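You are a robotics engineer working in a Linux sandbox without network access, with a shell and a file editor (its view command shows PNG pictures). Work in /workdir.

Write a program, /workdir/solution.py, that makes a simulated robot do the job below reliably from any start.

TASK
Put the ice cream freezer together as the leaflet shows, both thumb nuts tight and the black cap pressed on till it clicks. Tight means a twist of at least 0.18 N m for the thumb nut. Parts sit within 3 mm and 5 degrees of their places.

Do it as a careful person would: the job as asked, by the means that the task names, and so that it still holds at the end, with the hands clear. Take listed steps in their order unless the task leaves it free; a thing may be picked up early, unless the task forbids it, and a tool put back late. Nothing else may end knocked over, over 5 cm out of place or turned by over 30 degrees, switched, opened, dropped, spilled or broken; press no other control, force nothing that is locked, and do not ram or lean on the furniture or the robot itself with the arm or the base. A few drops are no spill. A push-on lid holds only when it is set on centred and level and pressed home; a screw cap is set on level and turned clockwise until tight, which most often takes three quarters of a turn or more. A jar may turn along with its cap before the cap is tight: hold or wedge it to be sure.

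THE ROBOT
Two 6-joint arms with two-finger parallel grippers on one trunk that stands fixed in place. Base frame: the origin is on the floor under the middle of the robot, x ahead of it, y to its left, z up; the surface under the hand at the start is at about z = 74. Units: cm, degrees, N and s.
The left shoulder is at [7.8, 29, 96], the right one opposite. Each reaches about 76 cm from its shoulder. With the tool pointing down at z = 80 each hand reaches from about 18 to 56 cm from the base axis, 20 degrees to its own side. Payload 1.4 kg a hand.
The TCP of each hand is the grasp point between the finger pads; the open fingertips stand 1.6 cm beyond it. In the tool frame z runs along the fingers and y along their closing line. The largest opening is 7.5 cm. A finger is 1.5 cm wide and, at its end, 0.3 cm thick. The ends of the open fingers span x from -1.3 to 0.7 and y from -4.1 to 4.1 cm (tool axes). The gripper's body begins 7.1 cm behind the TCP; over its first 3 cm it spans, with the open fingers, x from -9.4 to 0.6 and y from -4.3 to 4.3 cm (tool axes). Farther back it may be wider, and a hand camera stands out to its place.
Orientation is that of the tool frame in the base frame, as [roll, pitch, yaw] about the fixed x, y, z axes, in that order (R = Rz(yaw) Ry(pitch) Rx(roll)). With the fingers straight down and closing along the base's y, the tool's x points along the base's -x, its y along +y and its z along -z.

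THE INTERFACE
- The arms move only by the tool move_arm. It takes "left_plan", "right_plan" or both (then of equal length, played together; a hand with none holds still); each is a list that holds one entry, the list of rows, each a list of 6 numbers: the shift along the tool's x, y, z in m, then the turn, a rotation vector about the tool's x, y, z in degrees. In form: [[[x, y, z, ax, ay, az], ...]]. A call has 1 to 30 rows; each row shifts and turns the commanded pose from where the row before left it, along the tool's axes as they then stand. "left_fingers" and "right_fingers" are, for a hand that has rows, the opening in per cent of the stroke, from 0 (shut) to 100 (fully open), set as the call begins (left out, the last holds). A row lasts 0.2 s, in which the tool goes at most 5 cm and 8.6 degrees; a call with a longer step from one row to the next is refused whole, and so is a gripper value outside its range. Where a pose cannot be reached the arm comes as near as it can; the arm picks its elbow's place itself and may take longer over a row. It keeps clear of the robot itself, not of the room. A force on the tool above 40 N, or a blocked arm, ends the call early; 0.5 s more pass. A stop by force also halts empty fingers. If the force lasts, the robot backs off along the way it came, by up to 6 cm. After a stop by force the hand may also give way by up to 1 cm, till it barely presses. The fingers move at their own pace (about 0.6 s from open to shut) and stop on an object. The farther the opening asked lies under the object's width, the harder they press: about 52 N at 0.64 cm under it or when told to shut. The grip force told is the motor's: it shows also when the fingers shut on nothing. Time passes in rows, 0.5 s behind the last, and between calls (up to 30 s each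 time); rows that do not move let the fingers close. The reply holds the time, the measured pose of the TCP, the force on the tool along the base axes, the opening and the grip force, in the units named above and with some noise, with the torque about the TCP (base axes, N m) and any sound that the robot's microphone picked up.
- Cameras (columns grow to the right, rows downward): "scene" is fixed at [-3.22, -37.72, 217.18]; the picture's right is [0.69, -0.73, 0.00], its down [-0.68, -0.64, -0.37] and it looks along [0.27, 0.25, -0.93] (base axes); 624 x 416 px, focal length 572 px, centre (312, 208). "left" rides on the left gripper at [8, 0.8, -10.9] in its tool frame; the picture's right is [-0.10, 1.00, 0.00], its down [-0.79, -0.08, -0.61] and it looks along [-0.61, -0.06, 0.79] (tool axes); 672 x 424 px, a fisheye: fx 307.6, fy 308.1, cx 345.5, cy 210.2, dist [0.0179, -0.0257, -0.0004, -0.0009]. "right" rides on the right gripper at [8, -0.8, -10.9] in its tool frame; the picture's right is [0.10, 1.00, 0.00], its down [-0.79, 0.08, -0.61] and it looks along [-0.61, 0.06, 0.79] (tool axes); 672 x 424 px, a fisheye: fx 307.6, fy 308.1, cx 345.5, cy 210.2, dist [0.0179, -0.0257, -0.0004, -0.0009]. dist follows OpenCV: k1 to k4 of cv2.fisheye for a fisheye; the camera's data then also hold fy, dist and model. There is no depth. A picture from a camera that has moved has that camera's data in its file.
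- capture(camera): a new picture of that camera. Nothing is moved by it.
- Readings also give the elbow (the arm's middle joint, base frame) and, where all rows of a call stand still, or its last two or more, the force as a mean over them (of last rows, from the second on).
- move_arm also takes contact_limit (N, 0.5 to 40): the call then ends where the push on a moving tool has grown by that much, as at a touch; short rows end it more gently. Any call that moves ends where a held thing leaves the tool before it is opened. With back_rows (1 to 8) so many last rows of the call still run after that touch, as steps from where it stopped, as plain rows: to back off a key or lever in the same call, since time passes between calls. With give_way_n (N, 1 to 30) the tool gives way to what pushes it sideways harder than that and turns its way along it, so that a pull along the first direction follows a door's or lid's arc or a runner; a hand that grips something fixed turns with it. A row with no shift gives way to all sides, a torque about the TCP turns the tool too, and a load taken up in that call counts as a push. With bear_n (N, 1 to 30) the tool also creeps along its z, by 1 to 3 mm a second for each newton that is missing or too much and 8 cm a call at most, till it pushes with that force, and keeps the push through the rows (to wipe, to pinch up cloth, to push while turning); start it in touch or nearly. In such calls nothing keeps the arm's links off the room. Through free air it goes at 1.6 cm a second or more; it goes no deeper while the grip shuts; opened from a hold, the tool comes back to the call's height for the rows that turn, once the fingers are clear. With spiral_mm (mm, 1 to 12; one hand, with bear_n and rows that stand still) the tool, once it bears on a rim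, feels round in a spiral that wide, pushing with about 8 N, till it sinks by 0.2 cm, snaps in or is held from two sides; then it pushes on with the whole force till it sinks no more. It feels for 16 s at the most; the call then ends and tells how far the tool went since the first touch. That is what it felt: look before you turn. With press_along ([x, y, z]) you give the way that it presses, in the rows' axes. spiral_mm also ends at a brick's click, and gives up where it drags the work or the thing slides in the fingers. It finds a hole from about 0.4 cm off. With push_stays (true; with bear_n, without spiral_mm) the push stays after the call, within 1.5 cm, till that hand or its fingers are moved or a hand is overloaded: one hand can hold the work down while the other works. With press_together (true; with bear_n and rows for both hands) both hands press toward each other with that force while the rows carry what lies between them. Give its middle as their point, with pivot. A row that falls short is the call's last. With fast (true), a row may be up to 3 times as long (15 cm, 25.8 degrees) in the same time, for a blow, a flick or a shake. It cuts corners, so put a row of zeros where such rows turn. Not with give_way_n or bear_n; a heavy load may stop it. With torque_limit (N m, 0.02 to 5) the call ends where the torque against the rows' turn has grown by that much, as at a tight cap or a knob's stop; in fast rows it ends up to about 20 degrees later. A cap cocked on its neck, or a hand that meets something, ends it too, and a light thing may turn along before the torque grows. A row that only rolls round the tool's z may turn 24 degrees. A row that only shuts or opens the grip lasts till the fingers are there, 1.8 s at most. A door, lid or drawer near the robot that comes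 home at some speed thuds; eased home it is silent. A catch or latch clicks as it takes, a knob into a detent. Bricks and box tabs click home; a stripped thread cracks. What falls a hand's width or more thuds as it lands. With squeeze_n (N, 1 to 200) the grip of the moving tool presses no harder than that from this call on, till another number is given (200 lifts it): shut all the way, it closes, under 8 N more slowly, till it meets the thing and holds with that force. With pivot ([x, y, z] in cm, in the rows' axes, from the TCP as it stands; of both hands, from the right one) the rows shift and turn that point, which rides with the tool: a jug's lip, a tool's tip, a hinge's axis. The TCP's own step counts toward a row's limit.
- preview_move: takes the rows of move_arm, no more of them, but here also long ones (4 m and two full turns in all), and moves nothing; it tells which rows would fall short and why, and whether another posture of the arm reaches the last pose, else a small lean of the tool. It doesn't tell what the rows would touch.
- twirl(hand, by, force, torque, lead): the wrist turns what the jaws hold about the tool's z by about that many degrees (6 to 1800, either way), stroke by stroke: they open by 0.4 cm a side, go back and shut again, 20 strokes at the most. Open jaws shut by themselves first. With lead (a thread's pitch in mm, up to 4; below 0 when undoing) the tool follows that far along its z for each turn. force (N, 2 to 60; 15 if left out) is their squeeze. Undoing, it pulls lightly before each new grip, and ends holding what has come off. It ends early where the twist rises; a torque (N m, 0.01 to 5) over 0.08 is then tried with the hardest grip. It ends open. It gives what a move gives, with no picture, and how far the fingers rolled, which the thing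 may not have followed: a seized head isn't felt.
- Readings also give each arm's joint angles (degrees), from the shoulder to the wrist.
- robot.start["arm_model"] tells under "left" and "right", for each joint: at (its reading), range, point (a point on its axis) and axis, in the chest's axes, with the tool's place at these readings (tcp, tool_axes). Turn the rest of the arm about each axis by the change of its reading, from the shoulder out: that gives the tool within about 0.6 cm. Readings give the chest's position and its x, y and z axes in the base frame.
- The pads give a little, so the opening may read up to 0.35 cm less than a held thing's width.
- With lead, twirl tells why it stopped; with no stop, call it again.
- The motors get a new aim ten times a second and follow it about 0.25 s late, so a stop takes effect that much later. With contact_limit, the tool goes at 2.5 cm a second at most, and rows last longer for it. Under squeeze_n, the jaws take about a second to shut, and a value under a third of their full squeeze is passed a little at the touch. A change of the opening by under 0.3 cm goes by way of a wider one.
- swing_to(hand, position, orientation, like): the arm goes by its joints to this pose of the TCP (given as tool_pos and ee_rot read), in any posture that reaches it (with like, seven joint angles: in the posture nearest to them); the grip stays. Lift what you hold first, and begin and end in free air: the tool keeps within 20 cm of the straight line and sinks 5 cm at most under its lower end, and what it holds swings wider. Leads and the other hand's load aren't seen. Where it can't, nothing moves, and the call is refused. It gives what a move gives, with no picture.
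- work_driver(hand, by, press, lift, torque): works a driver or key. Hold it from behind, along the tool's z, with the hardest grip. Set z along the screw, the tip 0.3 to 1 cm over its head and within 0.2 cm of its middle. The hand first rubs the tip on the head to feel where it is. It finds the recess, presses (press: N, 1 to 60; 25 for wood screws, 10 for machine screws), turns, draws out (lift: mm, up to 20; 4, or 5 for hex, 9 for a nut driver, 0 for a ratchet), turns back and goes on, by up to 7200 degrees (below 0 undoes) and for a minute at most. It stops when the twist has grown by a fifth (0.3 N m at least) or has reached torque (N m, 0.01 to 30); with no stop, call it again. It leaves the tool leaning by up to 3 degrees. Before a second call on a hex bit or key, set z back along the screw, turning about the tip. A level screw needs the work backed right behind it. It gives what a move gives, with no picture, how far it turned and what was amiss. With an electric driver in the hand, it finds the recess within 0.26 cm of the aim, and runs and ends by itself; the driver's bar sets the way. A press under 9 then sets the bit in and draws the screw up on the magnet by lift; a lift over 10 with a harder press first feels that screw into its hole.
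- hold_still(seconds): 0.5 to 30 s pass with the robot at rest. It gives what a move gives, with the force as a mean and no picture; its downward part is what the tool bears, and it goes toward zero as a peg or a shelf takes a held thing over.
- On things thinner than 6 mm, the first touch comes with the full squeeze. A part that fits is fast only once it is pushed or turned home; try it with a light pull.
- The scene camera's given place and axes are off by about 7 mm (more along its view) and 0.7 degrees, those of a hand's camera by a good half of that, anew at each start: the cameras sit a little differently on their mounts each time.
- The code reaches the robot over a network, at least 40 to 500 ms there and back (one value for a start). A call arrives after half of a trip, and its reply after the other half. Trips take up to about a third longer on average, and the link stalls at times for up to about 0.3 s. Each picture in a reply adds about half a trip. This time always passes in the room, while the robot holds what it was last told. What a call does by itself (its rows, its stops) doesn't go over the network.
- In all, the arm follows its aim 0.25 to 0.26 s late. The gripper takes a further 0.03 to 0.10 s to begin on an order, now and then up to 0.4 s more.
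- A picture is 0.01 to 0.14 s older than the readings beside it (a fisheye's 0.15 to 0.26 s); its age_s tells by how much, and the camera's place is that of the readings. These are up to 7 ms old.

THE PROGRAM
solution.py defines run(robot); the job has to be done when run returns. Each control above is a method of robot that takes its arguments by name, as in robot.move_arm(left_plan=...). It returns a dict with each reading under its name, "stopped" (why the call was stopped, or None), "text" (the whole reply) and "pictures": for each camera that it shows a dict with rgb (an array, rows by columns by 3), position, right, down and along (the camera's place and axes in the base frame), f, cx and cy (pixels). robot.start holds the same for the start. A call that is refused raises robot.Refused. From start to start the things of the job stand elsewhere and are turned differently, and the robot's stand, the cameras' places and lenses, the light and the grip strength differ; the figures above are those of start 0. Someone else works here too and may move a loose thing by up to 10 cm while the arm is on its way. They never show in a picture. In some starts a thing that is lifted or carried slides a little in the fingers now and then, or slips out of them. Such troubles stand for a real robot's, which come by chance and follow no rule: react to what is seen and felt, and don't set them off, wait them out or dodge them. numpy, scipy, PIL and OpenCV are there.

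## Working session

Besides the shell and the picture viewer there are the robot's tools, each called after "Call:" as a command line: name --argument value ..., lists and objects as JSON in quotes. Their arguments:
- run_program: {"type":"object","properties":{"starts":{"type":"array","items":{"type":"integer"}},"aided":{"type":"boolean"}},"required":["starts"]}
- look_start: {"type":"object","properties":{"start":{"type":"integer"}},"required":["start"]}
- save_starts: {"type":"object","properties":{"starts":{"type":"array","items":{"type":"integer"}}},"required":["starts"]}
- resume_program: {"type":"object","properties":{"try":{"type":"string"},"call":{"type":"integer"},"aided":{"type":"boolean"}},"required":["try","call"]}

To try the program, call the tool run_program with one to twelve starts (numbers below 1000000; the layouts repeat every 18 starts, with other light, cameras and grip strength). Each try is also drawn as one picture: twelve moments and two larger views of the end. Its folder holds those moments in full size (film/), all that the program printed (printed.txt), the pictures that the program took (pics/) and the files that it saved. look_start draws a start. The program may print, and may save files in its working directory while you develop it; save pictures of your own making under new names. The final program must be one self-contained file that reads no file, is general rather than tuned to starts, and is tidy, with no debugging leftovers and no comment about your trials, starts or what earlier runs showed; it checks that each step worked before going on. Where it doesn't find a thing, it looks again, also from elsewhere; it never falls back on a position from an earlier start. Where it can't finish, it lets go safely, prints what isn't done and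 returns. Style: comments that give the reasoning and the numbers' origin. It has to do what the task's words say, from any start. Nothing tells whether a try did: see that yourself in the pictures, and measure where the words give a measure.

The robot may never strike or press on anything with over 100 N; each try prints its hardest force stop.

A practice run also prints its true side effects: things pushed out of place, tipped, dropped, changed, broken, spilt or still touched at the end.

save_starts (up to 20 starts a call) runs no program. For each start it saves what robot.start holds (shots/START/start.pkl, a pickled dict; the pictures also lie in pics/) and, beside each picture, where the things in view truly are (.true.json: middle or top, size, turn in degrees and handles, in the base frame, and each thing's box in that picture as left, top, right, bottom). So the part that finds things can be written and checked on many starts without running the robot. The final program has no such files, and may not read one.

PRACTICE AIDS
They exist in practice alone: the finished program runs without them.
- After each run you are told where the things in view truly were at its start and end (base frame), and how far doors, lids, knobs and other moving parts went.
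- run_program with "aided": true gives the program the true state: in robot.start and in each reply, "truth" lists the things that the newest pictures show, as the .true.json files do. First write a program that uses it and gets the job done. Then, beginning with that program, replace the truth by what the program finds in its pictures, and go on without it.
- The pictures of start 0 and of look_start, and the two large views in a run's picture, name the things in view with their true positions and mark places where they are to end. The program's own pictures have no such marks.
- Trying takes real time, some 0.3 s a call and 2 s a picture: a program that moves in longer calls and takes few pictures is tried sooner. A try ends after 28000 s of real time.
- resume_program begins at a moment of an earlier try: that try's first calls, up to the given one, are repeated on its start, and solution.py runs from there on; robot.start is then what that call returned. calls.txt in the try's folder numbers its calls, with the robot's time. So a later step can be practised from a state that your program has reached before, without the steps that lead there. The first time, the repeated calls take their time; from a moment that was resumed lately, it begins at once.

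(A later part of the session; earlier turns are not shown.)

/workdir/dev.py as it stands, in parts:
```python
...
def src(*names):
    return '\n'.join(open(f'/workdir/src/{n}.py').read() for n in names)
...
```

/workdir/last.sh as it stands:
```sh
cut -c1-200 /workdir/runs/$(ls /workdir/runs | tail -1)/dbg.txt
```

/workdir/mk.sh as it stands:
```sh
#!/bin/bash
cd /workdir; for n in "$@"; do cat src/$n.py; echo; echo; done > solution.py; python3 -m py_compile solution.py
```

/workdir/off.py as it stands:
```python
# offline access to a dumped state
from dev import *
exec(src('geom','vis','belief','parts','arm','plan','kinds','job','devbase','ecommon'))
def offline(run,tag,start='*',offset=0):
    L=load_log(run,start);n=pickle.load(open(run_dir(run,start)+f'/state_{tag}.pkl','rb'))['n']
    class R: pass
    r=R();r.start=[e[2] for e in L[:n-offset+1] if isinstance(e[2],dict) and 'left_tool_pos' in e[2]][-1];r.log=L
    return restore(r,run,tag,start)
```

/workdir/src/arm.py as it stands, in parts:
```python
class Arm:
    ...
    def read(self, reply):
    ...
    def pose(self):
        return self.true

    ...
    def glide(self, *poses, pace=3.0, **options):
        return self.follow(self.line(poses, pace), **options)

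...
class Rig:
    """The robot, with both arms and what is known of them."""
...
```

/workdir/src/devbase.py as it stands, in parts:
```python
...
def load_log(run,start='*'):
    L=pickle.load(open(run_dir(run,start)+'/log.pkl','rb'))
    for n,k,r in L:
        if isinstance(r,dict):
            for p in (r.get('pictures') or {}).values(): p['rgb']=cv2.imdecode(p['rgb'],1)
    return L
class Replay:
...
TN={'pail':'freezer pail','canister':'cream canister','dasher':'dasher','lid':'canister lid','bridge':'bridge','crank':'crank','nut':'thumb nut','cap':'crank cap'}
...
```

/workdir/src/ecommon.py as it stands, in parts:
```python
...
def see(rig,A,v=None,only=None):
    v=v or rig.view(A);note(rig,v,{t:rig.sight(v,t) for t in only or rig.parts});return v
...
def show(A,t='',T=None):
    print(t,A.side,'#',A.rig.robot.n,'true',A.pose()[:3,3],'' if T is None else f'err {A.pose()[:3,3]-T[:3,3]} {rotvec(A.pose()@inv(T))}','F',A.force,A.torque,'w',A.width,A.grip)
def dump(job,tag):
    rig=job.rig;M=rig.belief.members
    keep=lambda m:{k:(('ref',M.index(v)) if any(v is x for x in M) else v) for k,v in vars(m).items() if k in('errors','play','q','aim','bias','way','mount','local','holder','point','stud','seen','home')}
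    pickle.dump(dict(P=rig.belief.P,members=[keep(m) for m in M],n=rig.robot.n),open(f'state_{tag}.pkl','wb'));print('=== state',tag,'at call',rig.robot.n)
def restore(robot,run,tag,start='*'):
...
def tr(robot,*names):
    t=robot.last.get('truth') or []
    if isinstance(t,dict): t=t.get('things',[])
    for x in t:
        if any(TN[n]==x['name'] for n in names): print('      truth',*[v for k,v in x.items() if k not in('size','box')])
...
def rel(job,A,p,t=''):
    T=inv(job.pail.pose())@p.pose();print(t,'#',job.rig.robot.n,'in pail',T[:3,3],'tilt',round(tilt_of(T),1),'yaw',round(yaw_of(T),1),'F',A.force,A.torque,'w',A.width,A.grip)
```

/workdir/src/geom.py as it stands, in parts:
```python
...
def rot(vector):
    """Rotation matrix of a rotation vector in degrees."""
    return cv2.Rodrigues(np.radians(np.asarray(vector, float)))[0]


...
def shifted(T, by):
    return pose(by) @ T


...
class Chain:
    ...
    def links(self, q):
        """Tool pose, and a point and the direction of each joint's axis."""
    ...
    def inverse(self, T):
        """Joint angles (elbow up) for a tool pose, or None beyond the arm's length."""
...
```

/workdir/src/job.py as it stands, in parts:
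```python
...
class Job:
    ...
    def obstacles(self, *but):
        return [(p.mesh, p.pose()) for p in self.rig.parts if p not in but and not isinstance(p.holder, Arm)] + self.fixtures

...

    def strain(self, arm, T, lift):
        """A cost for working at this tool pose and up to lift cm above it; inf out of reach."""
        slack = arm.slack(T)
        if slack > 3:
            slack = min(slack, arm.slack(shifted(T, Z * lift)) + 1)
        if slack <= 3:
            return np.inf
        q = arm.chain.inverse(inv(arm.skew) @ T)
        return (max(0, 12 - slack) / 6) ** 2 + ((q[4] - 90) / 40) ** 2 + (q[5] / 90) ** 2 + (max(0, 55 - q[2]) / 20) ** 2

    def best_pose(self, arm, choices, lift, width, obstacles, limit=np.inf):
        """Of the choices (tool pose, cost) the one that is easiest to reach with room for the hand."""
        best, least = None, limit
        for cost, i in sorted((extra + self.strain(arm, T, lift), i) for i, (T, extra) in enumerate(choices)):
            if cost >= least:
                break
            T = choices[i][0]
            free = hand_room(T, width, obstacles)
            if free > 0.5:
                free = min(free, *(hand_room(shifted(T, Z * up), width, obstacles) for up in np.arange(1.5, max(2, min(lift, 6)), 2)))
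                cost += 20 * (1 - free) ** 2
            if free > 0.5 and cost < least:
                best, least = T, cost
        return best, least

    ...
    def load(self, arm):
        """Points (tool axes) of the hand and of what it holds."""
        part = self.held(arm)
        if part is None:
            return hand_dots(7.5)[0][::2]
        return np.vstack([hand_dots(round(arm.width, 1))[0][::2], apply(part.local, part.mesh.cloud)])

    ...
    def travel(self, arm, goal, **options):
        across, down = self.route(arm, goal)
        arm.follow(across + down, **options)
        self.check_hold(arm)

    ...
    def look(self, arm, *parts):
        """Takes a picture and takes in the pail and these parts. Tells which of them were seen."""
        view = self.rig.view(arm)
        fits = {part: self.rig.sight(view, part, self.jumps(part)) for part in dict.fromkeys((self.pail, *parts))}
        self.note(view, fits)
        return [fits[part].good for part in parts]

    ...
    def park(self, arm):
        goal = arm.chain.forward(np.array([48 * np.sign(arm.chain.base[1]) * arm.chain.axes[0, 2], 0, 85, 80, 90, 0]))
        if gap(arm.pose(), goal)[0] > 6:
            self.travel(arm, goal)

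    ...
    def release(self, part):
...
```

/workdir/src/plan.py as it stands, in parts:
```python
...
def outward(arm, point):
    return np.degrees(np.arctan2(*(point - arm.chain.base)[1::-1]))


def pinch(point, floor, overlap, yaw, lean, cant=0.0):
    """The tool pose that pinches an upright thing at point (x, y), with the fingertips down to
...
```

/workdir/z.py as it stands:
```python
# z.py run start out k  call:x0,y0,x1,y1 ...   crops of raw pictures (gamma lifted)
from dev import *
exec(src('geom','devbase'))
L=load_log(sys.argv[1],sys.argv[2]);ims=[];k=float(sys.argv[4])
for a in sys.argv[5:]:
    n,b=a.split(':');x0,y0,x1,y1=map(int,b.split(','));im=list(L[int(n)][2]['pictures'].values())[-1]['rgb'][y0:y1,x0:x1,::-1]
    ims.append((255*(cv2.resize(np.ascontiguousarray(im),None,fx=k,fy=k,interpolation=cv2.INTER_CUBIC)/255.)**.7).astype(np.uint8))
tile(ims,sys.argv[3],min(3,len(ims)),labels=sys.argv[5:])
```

Call:
resume_program --try "runs/016_start3" --call 211 --aided true

```text
start 3: the program ran to its end; ended at 439 s after 24 calls; force stops 0; side effects: none; picture: runs/018_start3/film.png
truly, at the start (base frame, cm): freezer pail middle [43.9, 1.1, 81.9], turned -94.0 degrees; cream canister middle [56.1, 28.6, 79.6], turned -137.0 degrees; dasher middle [23.8, 7.9, 81.9], turned -62.0 degrees; canister lid middle [38.4, 35.2, 75.2], turned -92.0 degrees; bridge middle [35.6, -30.2, 75.7], turned -111.0 degrees; crank middle [24.2, -8.9, 76.5], turned -97.0 degrees; thumb nut middle [54.6, -28.7, 74.7], turned -109.0 degrees; thumb nut middle [30.9, -7.7, 74.7], turned 133.0 degrees; crank cap middle [23.5, -24.9, 74.9], turned -177.0 degrees; bridge rest middle [35.6, -30.2, 74.6], turned -111.0 degrees
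truly, at the end (base frame, cm): freezer pail middle [43.9, 1.0, 81.9], turned -94.0 degrees; cream canister middle [44.0, 1.0, 80.8], turned -172.0 degrees; dasher middle [44.1, 1.1, 83.5], turned -94.0 degrees; canister lid middle [44.1, 1.1, 87.0], turned -146.0 degrees; bridge middle [44.0, 1.1, 88.8], turned -94.0 degrees; crank middle [26.6, -8.5, 75.2], turned -106.0 degrees; thumb nut middle [43.2, -8.8, 90.0], turned 13.0 degrees; thumb nut middle [30.9, -7.7, 74.7], turned 133.0 degrees; crank cap middle [23.5, -24.9, 74.9], turned -177.0 degrees; bridge rest middle [35.6, -30.2, 74.6], turned -111.0 degrees
Traceback (most recent call last):
  File "solution.py", line 1279, in run
    try: main(rec,start_no())
         ~~~~^^^^^^^^^^^^^^^^
  File "solution.py", line 1316, in main
    p=P['crank'];A,home=carry(job,p);dump(job,'crank_held')
                        ~~~~~^^^^^^^
  File "solution.py", line 1305, in carry
    try: home=job.lower(p);tr(job.rig.robot,p.name,'dasher');return A,home
              ~~~~~~~~~^^^
  File "solution.py", line 1104, in lower
    tool, _ = self.best_pose(arm, choices, lift_of(kind), kind.width + 1, self.obstacles(self.named('bridge')) if part.name == 'nut' else self.obstacles())
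              ~~~~~~~~~~~~~~^^^^^^^^^^^^^^^^^^^^^^^^^^^^^^^^^^^^^^^^^^^^^^^^^^^^^^^^^^^^^^^^^^^^^^^^^^^^^^^^^^^^^^^^^^^^^^^^^^^^^^^^^^^^^^^^^^^^^^^^^^^^^^^
  File "solution.py", line 949, in best_pose
    for cost, i in sorted((extra + self.strain(arm, T, lift), i) for i, (T, extra) in enumerate(choices)):
                   ~~~~~~^^^^^^^^^^^^^^^^^^^^^^^^^^^^^^^^^^^^^^^^^^^^^^^^^^^^^^^^^^^^^^^^^^^^^^^^^^^^^^^^
  File "solution.py", line 949, in <genexpr>
    for cost, i in sorted((extra + self.strain(arm, T, lift), i) for i, (T, extra) in enumerate(choices)):
                                   ~~~~~~~~~~~^^^^^^^^^^^^^^
  File "solution.py", line 938, in strain
    slack = arm.slack(T)
            ^^^^^^^^^
AttributeError: 'NoneType' object has no attribute 'slack'
```

```bash
cd /workdir && ./last.sh | grep -v "30.9, -7.7"
```

```text
PICK crank left cost 9.21385770300244 lean 23.98711375098253 at [24.55 -5.72 75.98]
  see 217 left pail 232:0.86/1.0, crank 185:0.96/2.1
  see 219 left pail 176:0.86/0.7, crank 176:0.94/0.6
at grip left # 222 true [24.59 -5.75 75.9 ] err [ 0.03 -0.03 -0.08] [-0.07  0.02  0.06] F [-2.4  1.8  1.4] [0.03 0.02 0.06] w 4.19 0.1
shut left # 223 true [24.79 -5.89 75.94] err [ 0.22 -0.17 -0.03] [-0.52 -0.19 -0.03] F [-2.3  1.9  2.5] [ 0.04 -0.03  0.09] w 2.08 53.1
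  see 225 left pail 219:0.82/0.5, crank 147:0.94/0.6
lifted left # 225 true [24.64 -5.54 78.19]  F [-1.2  0.5 -3.8] [ 0.02 -0.04 -0.03] w 2.08 53.2
   in hand moved [-0.03 -0.    0.   -0.33  0.15 -1.  ]
      truth crank [24.2, -8.6, 78.7] -98.0 1 [76.1, 81.2]
TROUBLE the crank cannot be brought to its place
REFIND crank [ 24.6   -5.73  76.1   -0.    -0.   -98.  ]
PICK crank left cost 9.302712287074328 lean 24.0 at [24.65 -5.38 78.05]
  see 228 left pail 312:0.82/3.8, crank!! 201:0.18/2.4
TROUBLE the crank is not where it was
REFIND crank [  27.4    -5.71   73.6    -0.     -0.   -106.  ]
PICK crank left cost 8.546432470859287 lean 40.0 at [27.57 -5.11 75.9 ]
  see 231 left pail 234:0.79/2.3, crank!! 175:0.09/0.8
TROUBLE the crank is not where it was
REFIND crank [  27.4    -5.71   73.6    -0.     -0.   -106.  ]
PICK crank left cost 8.552938211956693 lean 40.0 at [27.57 -5.11 75.9 ]
  see 234 left pail 247:0.73/0.8, crank!! 171:0.11/0.6
TROUBLE the crank is not where it was
REFIND crank [  27.4    -5.71   73.6    -0.     -0.   -106.  ]
      truth crank [26.6, -8.5, 75.2] -106.0 85 [73.6, 76.8]
Traceback (most recent call last):
  File "solution.py", line 1279, in run
    try: main(rec,start_no())
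         ~~~~^^^^^^^^^^^^^^^^
  File "solution.py", line 1316, in main
    p=P['crank'];A,home=carry(job,p);dump(job,'crank_held')
                        ~~~~~^^^^^^^
  File "solution.py", line 1305, in carry
    try: home=job.lower(p);tr(job.rig.robot,p.name,'dasher');return A,home
              ~~~~~~~~~^^^
  File "solution.py", line 1104, in lower
    tool, _ = self.best_pose(arm, choices, lift_of(kind), kind.width + 1, self.obstacles(self.named('bridge')) if part.name == 'nut' else self.obstacles())
              ~~~~~~~~~~~~~~^^^^^^^^^^^^^^^^^^^^^^^^^^^^^^^^^^^^^^^^^^^^^^^^^^^^^^^^^^^^^^^^^^^^^^^^^^^^^^^^^^^^^^^^^^^^^^^^^^^^^^^^^^^^^^^^^^^^^^^^^^^^^^^
  File "solution.py", line 949, in best_pose
    for cost, i in sorted((extra + self.strain(arm, T, lift), i) for i, (T, extra) in enumerate(choices)):
                   ~~~~~~^^^^^^^^^^^^^^^^^^^^^^^^^^^^^^^^^^^^^^^^^^^^^^^^^^^^^^^^^^^^^^^^^^^^^^^^^^^^^^^^
  File "solution.py", line 949, in <genexpr>
    for cost, i in sorted((extra + self.strain(arm, T, lift), i) for i, (T, extra) in enumerate(choices)):
                                   ~~~~~~~~~~~^^^^^^^^^^^^^^
  File "solution.py", line 938, in strain
    slack = arm.slack(T)
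            ^^^^^^^^^
AttributeError: 'NoneType' object has no attribute 'slack'
```

```bash
cd /workdir && python3 - <<'E'
s=open('src/job.py').read()
s=s.replace("def strain(self, arm, T, lift):","def strain(self, arm, T, lift, least=3):").replace("if slack > 3:","if slack > least:").replace("if slack <= 3:","if slack <= least:")
s=s.replace("obstacles, limit=np.inf):\n        \"\"\"Of","obstacles, limit=np.inf, sure=1.0):\n        \"\"\"Of").replace("self.strain(arm, T, lift), i)","self.strain(arm, T, lift, 3 * sure), i)").replace("free > 0.5","free > 0.5 * sure")
s=s.replace("if part.name == 'nut' else self.obstacles())","if part.name == 'nut' else self.obstacles(), sure=0.2)")
open('src/job.py','w').write(s)
E
./mk.sh geom vis belief parts arm plan kinds job devbase ecommon e9; python3 - <<'E'
import json,numpy as np
for s in range(18):
    if s==15: continue
    T={}
    for c in ['scene','left','right']:
        for t in json.load(open(f'/workdir/shots/{s}/pics/000_{c}.true.json'))['things']: T[(t['name'],tuple(t['centre']))]=t
    L=[t for t in T.values() if t['name']=='leaflet'];print(s,[(l['centre'],l['size'],l['yaw'],l['tilt']) for l in L],{t['name'] for t in T.values()}-{'freezer pail','cream canister','dasher','canister lid','bridge','crank','thumb nut','crank cap','bridge rest','leaflet'})
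    for l in L:
        a=np.radians(l['yaw']);u=np.array([np.cos(a),np.sin(a)]);n=np.array([-u[1],u[0]])
        d=[(round(float(np.hypot(max(0,abs((np.array(t['centre'][:2])-l['centre'][:2])@u)-l['size'][0]/2),max(0,abs((np.array(t['centre'][:2])-l['centre'][:2])@n)-l['size'][1]/2))),1),t['name']) for t in T.values() if t is not l];print('    ',sorted(d)[:2])
E
```

```text
0 [] set()
1 [] set()
2 [] set()
3 [] set()
4 [] set()
5 [] set()
6 [] set()
7 [] set()
8 [] set()
9 [] set()
10 [] set()
11 [] set()
12 [] set()
13 [] set()
14 [] set()
16 [] set()
17 [] set()
```

Call:
resume_program --try "runs/016_start3" --call 211 --aided true

```text
start 3: the program ran to its end; ended at 495 s after 67 calls; force stops 1, the hardest at 40 N; side effects: none; picture: runs/019_start3/film.png
truly, at the start (base frame, cm): freezer pail middle [43.9, 1.1, 81.9], turned -94.0 degrees; cream canister middle [56.1, 28.6, 79.6], turned -137.0 degrees; dasher middle [23.8, 7.9, 81.9], turned -62.0 degrees; canister lid middle [38.4, 35.2, 75.2], turned -92.0 degrees; bridge middle [35.6, -30.2, 75.7], turned -111.0 degrees; crank middle [24.2, -8.9, 76.5], turned -97.0 degrees; thumb nut middle [54.6, -28.7, 74.7], turned -109.0 degrees; thumb nut middle [30.9, -7.7, 74.7], turned 133.0 degrees; crank cap middle [23.5, -24.9, 74.9], turned -177.0 degrees; bridge rest middle [35.6, -30.2, 74.6], turned -111.0 degrees
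truly, at the end (base frame, cm): freezer pail middle [43.9, 1.1, 81.9], turned -94.0 degrees; cream canister middle [44.0, 1.1, 80.8], turned -172.0 degrees; dasher middle [43.9, 1.2, 83.6], turned -90.0 degrees; canister lid middle [44.1, 1.2, 87.0], turned -146.0 degrees; bridge middle [44.0, 1.1, 88.8], turned -94.0 degrees; crank middle [47.2, 1.1, 91.5], turned 0.0 degrees; thumb nut middle [43.3, -8.8, 90.0], turned 13.0 degrees; thumb nut middle [30.9, -7.7, 74.7], turned 133.0 degrees; crank cap middle [44.1, 1.1, 91.6], turned 164.0 degrees; leaflet middle [73.1, -11.4, 87.3], turned -88.0 degrees; bridge rest middle [35.6, -30.2, 74.6], turned -111.0 degrees
```

```bash
cd /workdir && ./last.sh | grep -v "30.9, -7.7"
```

```text
PICK crank left cost 9.21385770300244 lean 23.98711375098253 at [24.55 -5.72 75.98]
  see 217 left pail 235:0.85/1.1, crank 183:0.97/2.2
  see 219 left pail 178:0.85/0.6, crank 191:0.93/0.5
at grip left # 221 true [24.56 -5.81 76.06] err [-0.01 -0.09  0.09] [-0.08 -0.32  0.06] F [-1.8  1.1  1.3] [0.04 0.06 0.  ] w 4.19 0.2
shut left # 222 true [24.54 -5.74 75.94] err [-0.03 -0.02 -0.04] [ 0.04 -0.15  0.08] F [-1.5  0.6  1. ] [0.01 0.03 0.03] w 2.08 53.5
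  see 224 left pail 214:0.82/1.3, crank 152:0.96/0.4
lifted left # 224 true [24.33 -5.41 78.15]  F [-1.   0.1 -2. ] [-0.04  0.02  0.07] w 2.08 53.1
   in hand moved [-0.03 -0.    0.01 -0.06  0.19  0.65]
      truth crank [23.9, -8.6, 78.6] -96.0 1 [76.1, 81.2]
  see 227 left pail 413:0.87/1.0, dasher 37:0.81/1.7, crank 150:0.93/1.1
   gate dasher 15.8 off [-0.29 -0.23  0.84] [-0.2   0.07 -0.33] F [ 0.3 -0.4  1.2]
  see 229 left pail 436:0.85/0.5, dasher 21:1.00/0.9, crank 149:0.95/0.7
   gate dasher 15.8 off [-0.1   0.04 -0.07] [0.08 0.01 0.02] F [ 0.9 -0.2  1.6]
  see 230 left pail 437:0.85/0.3, dasher 21:0.98/0.7, crank 150:0.97/0.5
   gate dasher 14.83 off [-0.11  0.04  0.91] [0.09 0.06 0.02] F [ 0.9 -0.2  1.6]
  see 232 left pail 481:0.83/0.7, crank 150:0.95/0.2
   gate dasher 14.83 off [-0.07  0.09 -0.06] [0.3  0.39 0.09] F [-0.6 -1.1  2.6]
  see 234 left pail 473:0.84/1.7, crank 150:0.93/0.2
   gate dasher 14.83 off [-0.08  0.09 -0.05] [0.03 0.11 0.07] F [ 5.5 -5.   1.4]
  see 236 left pail 476:0.83/1.5, crank 150:0.94/0.2
   gate dasher 14.83 off [-0.1   0.1  -0.03] [0.14 0.21 0.02] F [-4.1  2.  -0.7]
  see 238 left pail 475:0.82/1.8, crank 150:0.94/0.2
   gate dasher 14.83 off [-0.1   0.09 -0.07] [0.24 0.22 0.06] F [-6.3  4.3 -1.8]
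      truth dasher [44.1, 1.1, 83.5] -94.0 0 [75.6, 91.4]
      truth crank [47.1, 1.0, 93.0] -4.0 0 [90.5, 95.5]
=== state crank_held at call 238
   sunk 0 0.08576258103475709 F [ 0.8 -0.7  4.4]
  see 240 left pail 547:0.80/1.0, crank 122:0.92/0.2
   seen [-0.11  0.14 15.33] 0.38303242861384695
      truth crank [47.1, 0.9, 91.7] -4.0 0 [89.2, 94.2]
  see 243 left pail 384:0.95/3.3, crank 168:0.67/2.4
   released crank [-0.12  0.13 15.45 -1.62  2.15 90.78]
      truth dasher [44.1, 1.1, 83.5] -94.0 0 [75.6, 91.4]
      truth crank [47.2, 0.9, 91.5] -4.0 8 [88.5, 94.5]
=== state crank at call 243
PICK cap right cost 0.9279275166821548 lean 16.009885779151205 at [ 23.42 -25.06  76.02]
  see 246 right pail 16:1.00/0.9, cap 60:0.96/1.7
  see 248 right cap 65:0.99/1.2
at grip right # 251 true [ 23.87 -24.9   76.37] err [0.46 0.16 0.36] [ 0.38 -1.33  0.03] F [ 1.5 -1.5 -2.5] [0.01 0.04 0.03] w 3.94 0.0
shut right # 252 true [ 23.84 -24.88  76.37] err [0.43 0.18 0.36] [ 0.3  -1.28  0.13] F [ 0.3 -0.6  0.9] [0.01 0.03 0.05] w 1.73 52.8
  see 254 right pail!! 9:0.00/0.0, cap 44:1.00/0.6
lifted right # 254 true [ 23.77 -24.88  78.8 ]  F [ 0.1 -0.3 -2.9] [ 0.04 -0.02  0.03] w 1.73 53.5
   in hand moved [-0.   -0.01  0.02  0.71  0.36  0.6 ]
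      truth crank cap [23.7, -25.0, 77.4] -177.0 1 [76.4, 78.3]
  see 257 right pail 309:0.87/1.9, cap 45:0.95/0.7
   gate dasher 15.8 off [-0.02 -0.25  0.61] [-0.04  0.21  0.25] F [-6.2 -6.1 -3. ]
  see 259 right pail 298:0.94/0.8, dasher 17:0.97/2.3, cap 44:0.80/0.7
   gate dasher 15.8 off [0.34 0.15 0.36] [ 0.69 -0.5   0.06] F [3.2 0.2 0.7]
  see 261 right pail 344:0.87/0.4, cap 44:0.80/0.6
   gate dasher 15.8 off [-0.01  0.05 -0.41] [0.13 0.32 0.23] F [6.6 4.8 2.1]
      truth dasher [44.1, 1.1, 83.5] -94.0 0 [75.6, 91.4]
      truth crank cap [44.2, 1.2, 92.1] 161.0 1 [91.2, 93.1]
=== state cap_held at call 261
   sunk 0 0.10824183634677809 F [7.4 5.9 4.3]
  see 263 right pail 371:0.88/0.8, cap 44:0.82/0.5J
   seen [-0.08  0.22 16.61] 0.3448727228321823
      truth crank cap [44.1, 1.1, 91.5] 160.0 1 [90.6, 92.5]
=== state cap_on at call 263
  see 265 right pail 361:0.87/0.9, cap 38:0.92/1.2
bear 5 # 265 in pail [-0.11  0.24 16.62] tilt 1.3 yaw -104.6 F [6.1 4.4 7.1] [-0.08  0.14  0.03] w 1.73 53.1
      truth crank cap [44.1, 1.2, 91.5] 160.0 2 [90.6, 92.5]
   # 266 move_arm None {'heard': 'snap'}
  see 267 right pail 348:0.87/1.6J, cap 27:0.91/0.8
bear 10 # 267 in pail [-0.09  0.24 16.51] tilt 2.3 yaw -104.7 F [ 4.9  3.2 11.7] [-0.07  0.21  0.02] w 1.73 53.1
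      truth crank cap [44.1, 1.1, 91.4] 160.0 3 [90.5, 92.4]
  see 269 right pail 334:0.88/2.0, cap 27:0.98/1.1
bear 15 # 269 in pail [-0.14  0.26 16.49] tilt 3.4 yaw -105.1 F [ 1.4  1.4 15.5] [-0.15  0.24  0.02] w 1.73 53.0
      truth crank cap [44.1, 1.1, 91.4] 160.0 3 [90.5, 92.4]
  see 271 right pail 326:0.90/2.3, cap 35:0.95/1.8J
bear 20 # 271 in pail [-0.07  0.18 16.63] tilt 3.3 yaw -105.0 F [-1.6 -1.4 17.2] [-0.14  0.26 -0.01] w 1.73 53.2
      truth crank cap [44.1, 1.2, 91.4] 160.0 2 [90.5, 92.4]
  see 273 right pail 307:0.89/3.0, cap 33:1.00/2.5
bear 25 # 273 in pail [-0.12  0.19 16.61] tilt 3.2 yaw -105.2 F [-3.5 -2.5 24.1] [-0.22  0.27  0.03] w 1.73 52.8
      truth crank cap [44.1, 1.2, 91.4] 160.0 2 [90.5, 92.4]
  see 275 right pail!! 303:0.88/8.2, cap 22:0.94/2.6
bear 30 # 275 in pail [-0.11  0.22 15.95] tilt 3.0 yaw -105.3 F [-5.6 -4.2 27.8] [-0.16  0.33  0.  ] w 1.73 53.1
      truth crank cap [44.1, 1.2, 91.4] 160.0 1 [90.5, 92.3]
=== state pressed at call 275
   # 276 move_arm stopped in row 1 (right hand): the force on the tool passed its limit at 40 N (the readings are from after the stop); the commanded pose is now the measured one {'heard': 'pop', 'sto
   # 277 move_arm None {'stops so far': '1, the hardest at 40 N'}
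  see 278 right pail 311:0.94/2.2, cap 51:0.89/4.5
   released cap [  -0.19    0.35   16.56    0.33    0.96 -105.93]
      truth dasher [43.9, 1.2, 83.6] -90.0 1 [75.6, 91.5]
      truth crank [47.2, 1.1, 91.5] 0.0 8 [88.5, 94.5]
      truth crank cap [44.1, 1.1, 91.6] 164.0 3 [90.7, 92.6]
```

```bash
cd /workdir && cat > t20.py <<'E'
from dev import *
exec(src('geom','devbase'))
L=load_log(sys.argv[1],sys.argv[2]);o=int(sys.argv[3]);names=sys.argv[6:]
for i in range(int(sys.argv[4]),int(sys.argv[5])+1):
    n,k,r=L[i-o]
    t=r.get('truth') or [];t=t['things'] if isinstance(t,dict) else t
    print(i,n,{a:b for a,b in k.items() if 'plan' not in a},r.get('heard',''),[(x['name'],x['centre'],x['yaw'],x['tilt'],x['foot_top_z']) for x in t if any(TN[m]==x['name'] for m in names)] if n=='capture' else '')
E
python3 t20.py 19 3 211 238 278 crank dasher | cut -c1-260; python3 z.py 19 3 v/c.png 3 29:200,60,480,300 32:200,60,480,300 46:200,60,480,300 52:200,60,480,300 56:200,60,480,300 67:200,60,480,300
```

```text
238 capture {'camera': 'left'}  [('dasher', [44.1, 1.1, 83.5], -94.0, 0, [75.6, 91.4]), ('crank', [47.1, 1.0, 93.0], -4.0, 0, [90.5, 95.5])]
239 move_arm {}  
240 capture {'camera': 'left'}  [('dasher', [44.1, 1.1, 83.5], -94.0, 0, [75.6, 91.4]), ('crank', [47.1, 0.9, 91.7], -4.0, 0, [89.2, 94.2])]
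241 move_arm {'left_fingers': 45.33333333333334}  
242 move_arm {}  
243 capture {'camera': 'left'}  [('dasher', [44.1, 1.1, 83.5], -94.0, 0, [75.6, 91.4]), ('crank', [47.2, 0.9, 91.5], -4.0, 8, [88.5, 94.5])]
244 move_arm {}  
245 move_arm {'right_fingers': 65.33333333333334}  
246 capture {'camera': 'right'}  [('dasher', [44.1, 1.1, 83.5], -94.0, 0, [75.6, 91.4]), ('crank', [47.2, 0.9, 91.5], -4.0, 8, [88.5, 94.5])]
247 move_arm {'right_fingers': 52.0}  
248 capture {'camera': 'right'}  [('dasher', [44.1, 1.1, 83.5], -94.0, 0, [75.6, 91.4]), ('crank', [47.2, 0.9, 91.5], -4.0, 8, [88.5, 94.5])]
249 move_arm {}  
250 move_arm {}  
251 move_arm {}  
252 move_arm {'right_fingers': 0.0}  
253 move_arm {}  
254 capture {'camera': 'right'}  [('dasher', [44.1, 1.1, 83.5], -94.0, 0, [75.6, 91.4]), ('crank', [47.2, 0.9, 91.5], -4.0, 8, [88.5, 94.5])]
255 move_arm {}  
256 move_arm {}  
257 capture {'camera': 'right'}  [('dasher', [44.1, 1.1, 83.5], -94.0, 0, [75.6, 91.4]), ('crank', [47.2, 0.9, 91.5], -4.0, 8, [88.5, 94.5])]
258 move_arm {}  
259 capture {'camera': 'right'}  [('dasher', [44.1, 1.1, 83.5], -94.0, 0, [75.6, 91.4]), ('crank', [47.2, 0.9, 91.5], -4.0, 8, [88.5, 94.5])]
260 move_arm {}  
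261 capture {'camera': 'right'}  [('dasher', [44.1, 1.1, 83.5], -94.0, 0, [75.6, 91.4]), ('crank', [47.2, 0.9, 91.5], -4.0, 8, [88.5, 94.5])]
262 move_arm {}  
263 capture {'camera': 'right'}  [('dasher', [44.1, 1.1, 83.5], -94.0, 0, [75.6, 91.4]), ('crank', [47.2, 1.0, 91.6], -4.0, 5, [88.7, 94.4])]
264 move_arm {'bear_n': 5, 'press_along': [np.float64(0.30236989075044457), np.float64(0.03492844117241266), np.float64(0.9525504990103303)]}  
265 capture {'camera': 'right'}  [('dasher', [44.1, 1.1, 83.5], -94.0, 0, [75.6, 91.4]), ('crank', [47.2, 1.0, 91.6], -4.0, 5, [88.8, 94.4])]
266 move_arm {'bear_n': 10, 'press_along': [np.float64(0.3139924559674049), np.float64(0.03644636397854478), np.float64(0.9487256717029958)]} snap 
267 capture {'camera': 'right'}  [('dasher', [44.1, 1.1, 83.5], -94.0, 0, [75.6, 91.4]), ('crank', [47.1, 1.0, 91.7], -3.0, 1, [89.1, 94.3])]
268 move_arm {'bear_n': 15, 'press_along': [np.float64(0.330514392713223), np.float64(0.03623045074599662), np.float64(0.9431052913901773)]}  
269 capture {'camera': 'right'}  [('dasher', [44.1, 1.2, 83.5], -94.0, 0, [75.6, 91.4]), ('crank', [47.1, 1.0, 91.7], -3.0, 1, [89.1, 94.3])]
270 move_arm {'bear_n': 20, 'press_along': [np.float64(0.3534748437792571), np.float64(0.037541045771085926), np.float64(0.9346904325484684)]}  
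271 capture {'camera': 'right'}  [('dasher', [44.1, 1.2, 83.5], -94.0, 0, [75.6, 91.4]), ('crank', [47.1, 1.0, 91.7], -4.0, 2, [89.1, 94.3])]
272 move_arm {'bear_n': 25, 'press_along': [np.float64(0.3713678355502349), np.float64(0.03726180057380728), np.float64(0.9277378341626106)]}  
273 capture {'camera': 'right'}  [('dasher', [44.1, 1.2, 83.5], -94.0, 0, [75.6, 91.4]), ('crank', [47.1, 1.0, 91.7], -4.0, 2, [89.1, 94.3])]
274 move_arm {'bear_n': 30, 'press_along': [np.float64(0.3891239501402063), np.float64(0.03696882158018572), np.float64(0.9204432941024965)]}  
275 capture {'camera': 'right'}  [('dasher', [44.1, 1.2, 83.5], -94.0, 0, [75.6, 91.4]), ('crank', [47.1, 1.0, 91.7], -4.0, 2, [89.0, 94.3])]
276 move_arm {'right_fingers': 41.33333333333333} pop 
277 move_arm {}  
278 capture {'camera': 'right'}  [('dasher', [43.9, 1.2, 83.6], -90.0, 1, [75.6, 91.5]), ('crank', [47.2, 1.1, 91.5], 0.0, 8, [88.5, 94.5])]
```

View /workdir/v/c.png

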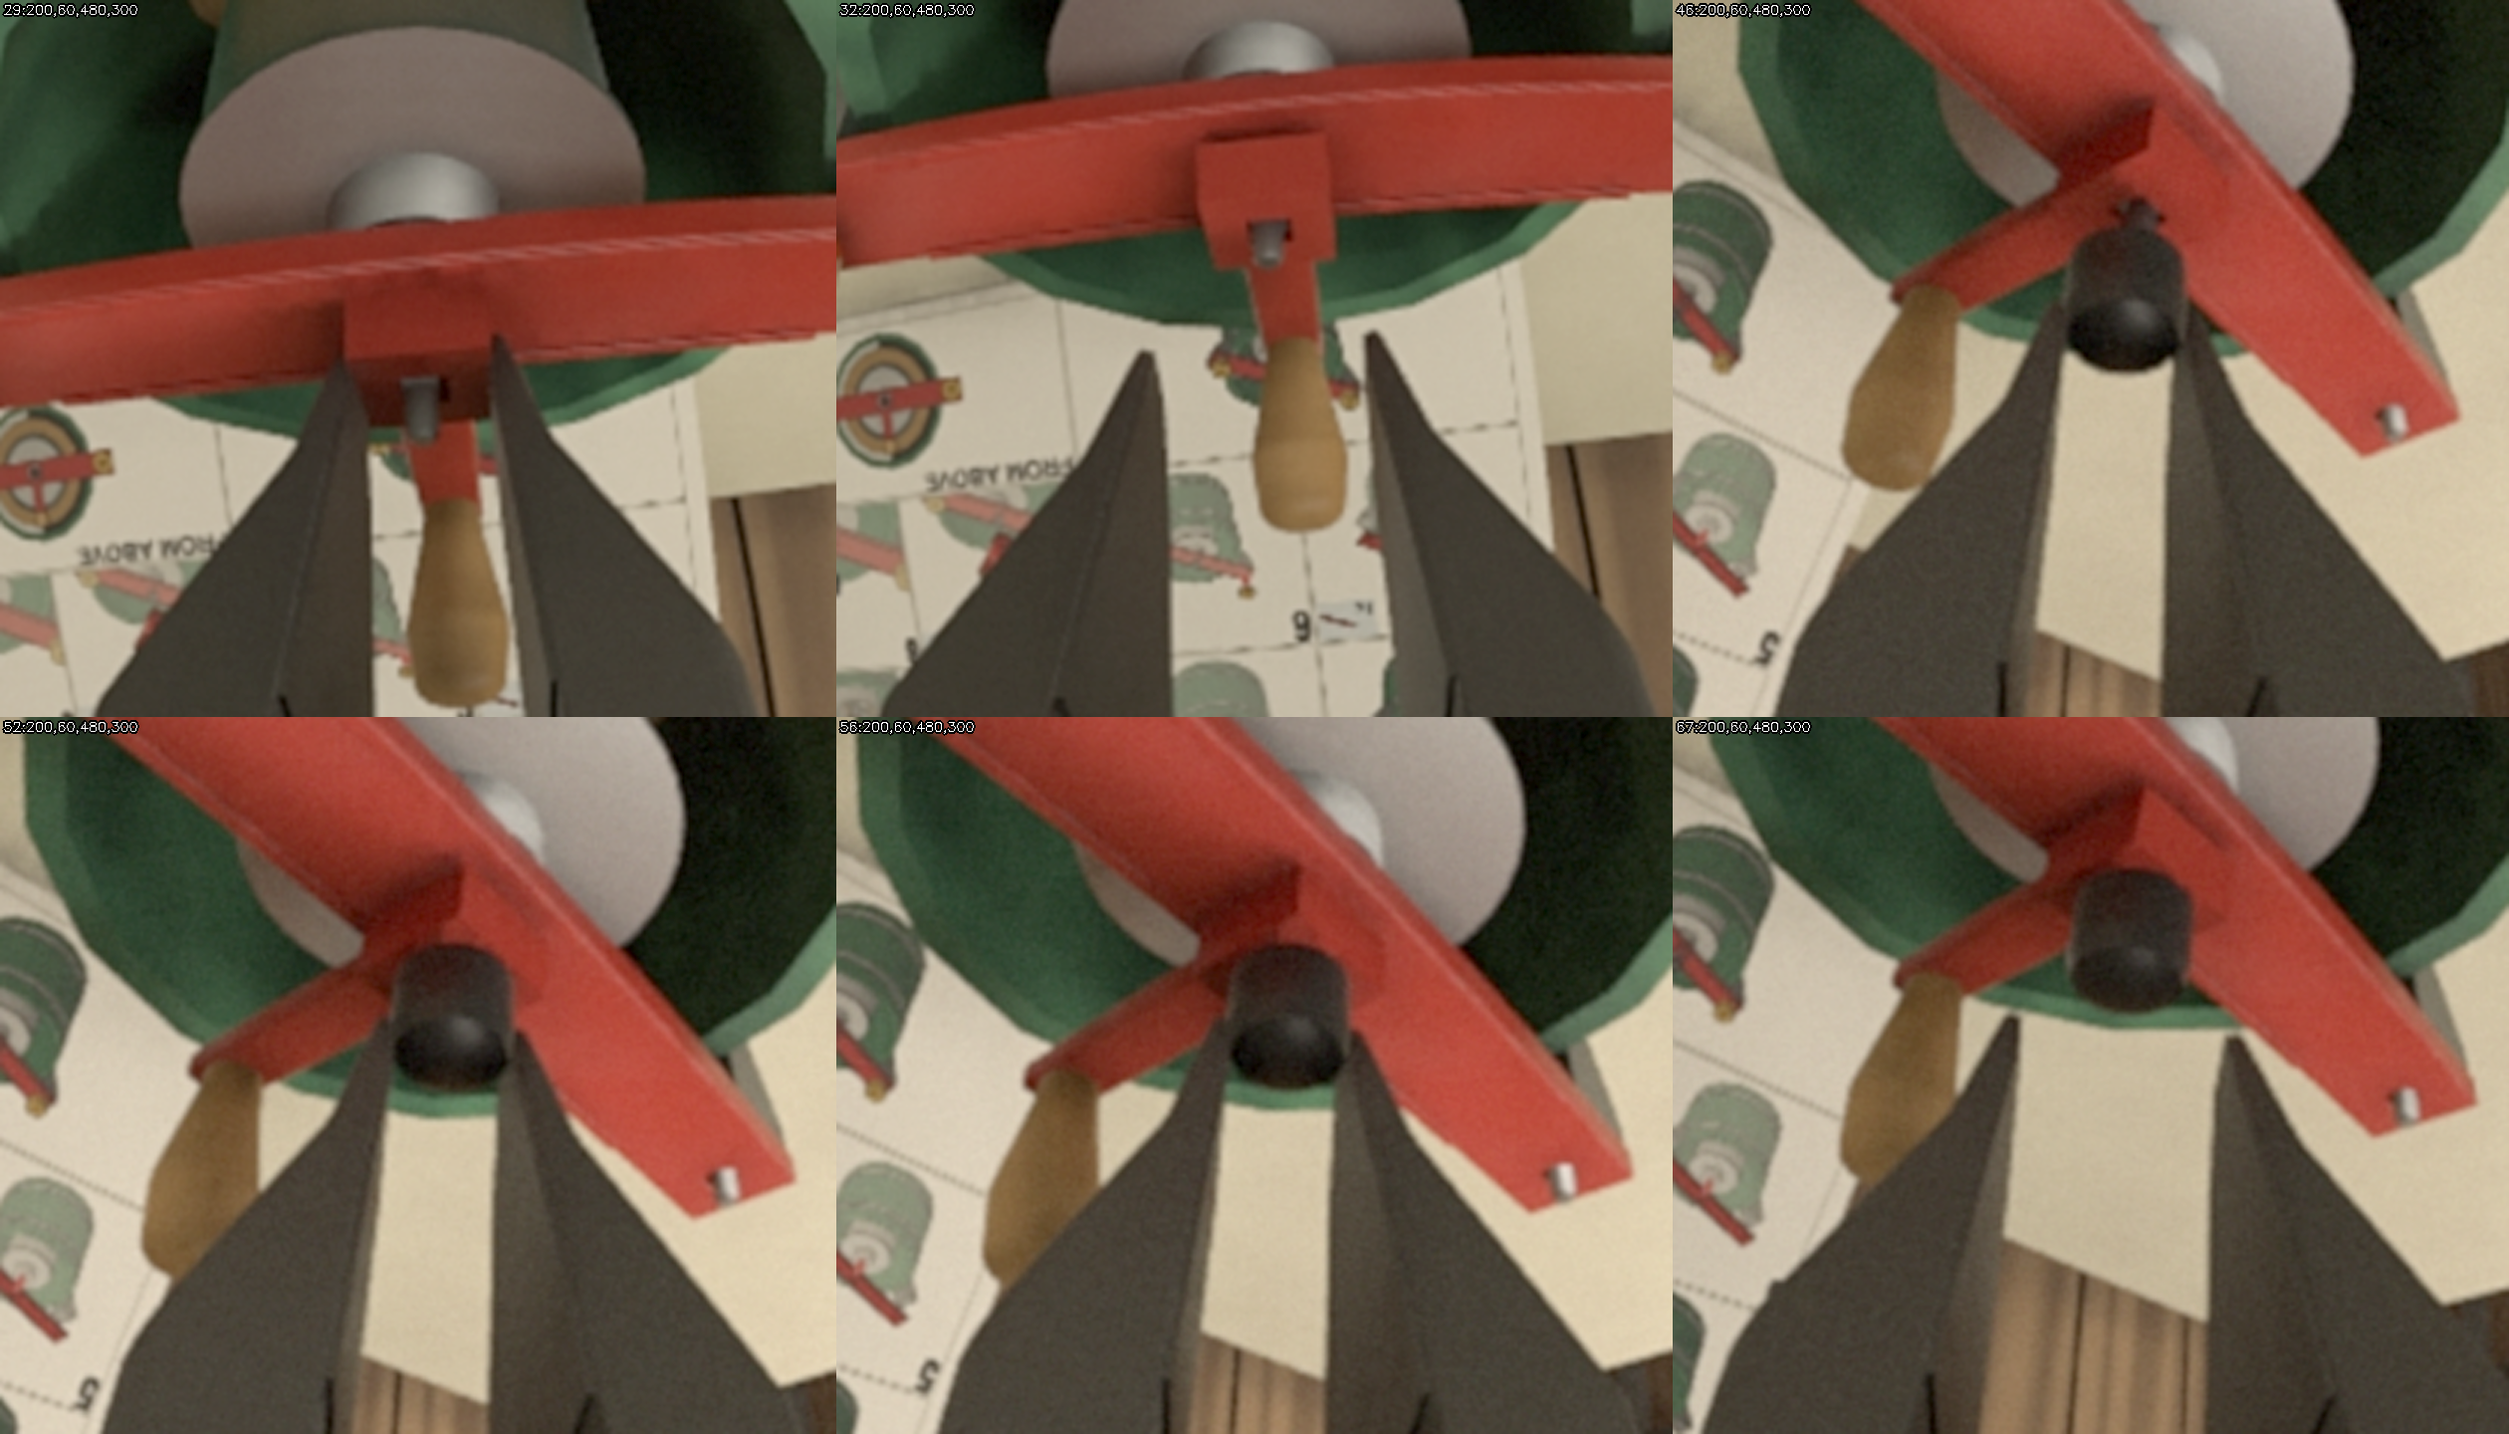

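```bash
cd /workdir && cat > t21.py <<'E'
from off import *
for run,st in [(13,3),(14,4)]:
    L=load_log(run,st);R=Replay(run,st);rig=Rig(R);D=[]
    aim={A.side:A.reading for A in rig.arms}
    for n,k,r in L[1:]:
        if n!='move_arm' or isinstance(r,str): continue
        for A in rig.arms:
            A.read(r)
            if A.side+'_plan' in k:
                for row in k[A.side+'_plan'][0]: aim[A.side]=aim[A.side]@pose(np.array(row[:3])*100,rot(row[3:]))
                if r['stopped'] or any('out of reach' in x for x in r): aim[A.side]=A.reading;continue
                T,pts,ax=A.chain.links(A.q);tau=np.sum(ax*(np.cross((T[:3,3]-pts)/100,A.force)+A.torque),axis=1)
                D.append(np.r_[A.chain.inverse(aim[A.side])-A.q,tau])
    D=np.array(D)
    for j in range(6):
        a,b=np.polyfit(D[:,j],D[:,6+j],1);print(j,'Nm/deg',round(a,3),'Nm/rad',round(a*57.3,1),'off',round(b,3),'res',round(np.std(D[:,6+j]-a*D[:,j]-b),3),'range',D[:,j].min().round(2),D[:,j].max().round(2))
E
python3 t21.py
```

```text
0 Nm/deg -0.569 Nm/rad -32.6 off -0.062 res 0.227 range -0.47 0.66
1 Nm/deg -0.27 Nm/rad -15.5 off 0.03 res 0.919 range -1.84 1.27
2 Nm/deg -1.117 Nm/rad -64.0 off 0.268 res 1.085 range -1.44 1.7
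3 Nm/deg 0.366 Nm/rad 21.0 off 0.236 res 0.99 range -2.15 0.89
4 Nm/deg -0.053 Nm/rad -3.0 off 0.069 res 0.115 range -0.8 0.72
5 Nm/deg -0.119 Nm/rad -6.8 off -0.017 res 0.096 range -0.59 0.72
0 Nm/deg -0.342 Nm/rad -19.6 off 0.093 res 0.369 range -0.72 0.7
1 Nm/deg -0.171 Nm/rad -9.8 off -0.307 res 0.582 range -0.97 1.27
2 Nm/deg -0.79 Nm/rad -45.3 off 0.135 res 0.869 range -1.36 1.82
3 Nm/deg -0.138 Nm/rad -7.9 off 0.076 res 0.695 range -1.33 0.53
4 Nm/deg -0.12 Nm/rad -6.9 off -0.046 res 0.141 range -0.87 0.84
5 Nm/deg -0.05 Nm/rad -2.8 off 0.006 res 0.098 range -0.8 0.94
```

```bash
cd /workdir && cat > src/e9.py <<'E'
def main(robot,start):
    job,rig,P=restore(robot,19,'cap_on',3)
    p=P['cap'];A=rig.right;T=A.pose()
    for d in np.arange(.6,4,.4):
        r=A.glide(shifted(T,-Z*d),pace=.3,free=False);job.look(A,p);rel(job,A,p,f'press {d:.1f}');tr(robot,'cap','crank')
        if r.get('heard'): break
    A.glide(A.pose(),pace=.5,free=False);job.look(A,p);rel(job,A,p,'unloaded');tr(robot,'cap','crank')
    job.release(p);tr(robot,'cap','crank','dasher');dump(job,'done')
    job.park(A);A=rig.left
    for lean,pt in ((0,(40,22)),(30,(55,22))):
        T=pinch(pt,74.0,0.1,outward(A,np.array([*pt,0])),lean);job.travel(A,shifted(T,Z*8),fingers=0);see(rig,A)
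        A.glide(shifted(T,Z*2));see(rig,A)
        for d in (-.8,-.4,0,.4,.8,1.2,1.8,2.4,3):
            A.glide(shifted(T,-Z*d),pace=.3,free=False,rest=4);show(A,f'table {d}',T)
            U,pts,ax=A.chain.links(A.q);print('      dq',A.chain.inverse(A.aim)-A.q,'tau',np.sum(ax*(np.cross((U[:3,3]-pts)/100,A.force)+A.torque),axis=1))
        A.glide(shifted(T,Z*3),free=False)
E
./mk.sh geom vis belief parts arm plan kinds job devbase ecommon e9
```

```text
(no output)
```

Call:
resume_program --try "runs/019_start3" --call 263 --aided true

```text
start 3: the program ran to its end; ended at 555 s after 40 calls; force stops 0; side effects: none; picture: runs/020_start3/film.png
truly, at the start (base frame, cm): freezer pail middle [43.9, 1.1, 81.9], turned -94.0 degrees; cream canister middle [56.1, 28.6, 79.6], turned -137.0 degrees; dasher middle [23.8, 7.9, 81.9], turned -62.0 degrees; canister lid middle [38.4, 35.2, 75.2], turned -92.0 degrees; bridge middle [35.6, -30.2, 75.7], turned -111.0 degrees; crank middle [24.2, -8.9, 76.5], turned -97.0 degrees; thumb nut middle [54.6, -28.7, 74.7], turned -109.0 degrees; thumb nut middle [30.9, -7.7, 74.7], turned 133.0 degrees; crank cap middle [23.5, -24.9, 74.9], turned -177.0 degrees; bridge rest middle [35.6, -30.2, 74.6], turned -111.0 degrees
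truly, at the end (base frame, cm): freezer pail middle [43.9, 1.0, 81.9], turned -94.0 degrees; cream canister middle [44.0, 1.0, 80.8], turned -172.0 degrees; canister lid middle [44.1, 1.1, 87.0], turned -146.0 degrees; bridge middle [44.0, 1.1, 88.8], turned -94.0 degrees; crank middle [47.1, 1.0, 91.6], turned -4.0 degrees; thumb nut middle [43.3, -8.8, 90.0], turned 13.0 degrees; thumb nut middle [30.9, -7.7, 74.7], turned 133.0 degrees; crank cap middle [44.1, 1.2, 91.4], turned 160.0 degrees; leaflet middle [73.1, -11.4, 87.3], turned -88.0 degrees; bridge rest middle [35.6, -30.2, 74.6], turned -111.0 degrees
```

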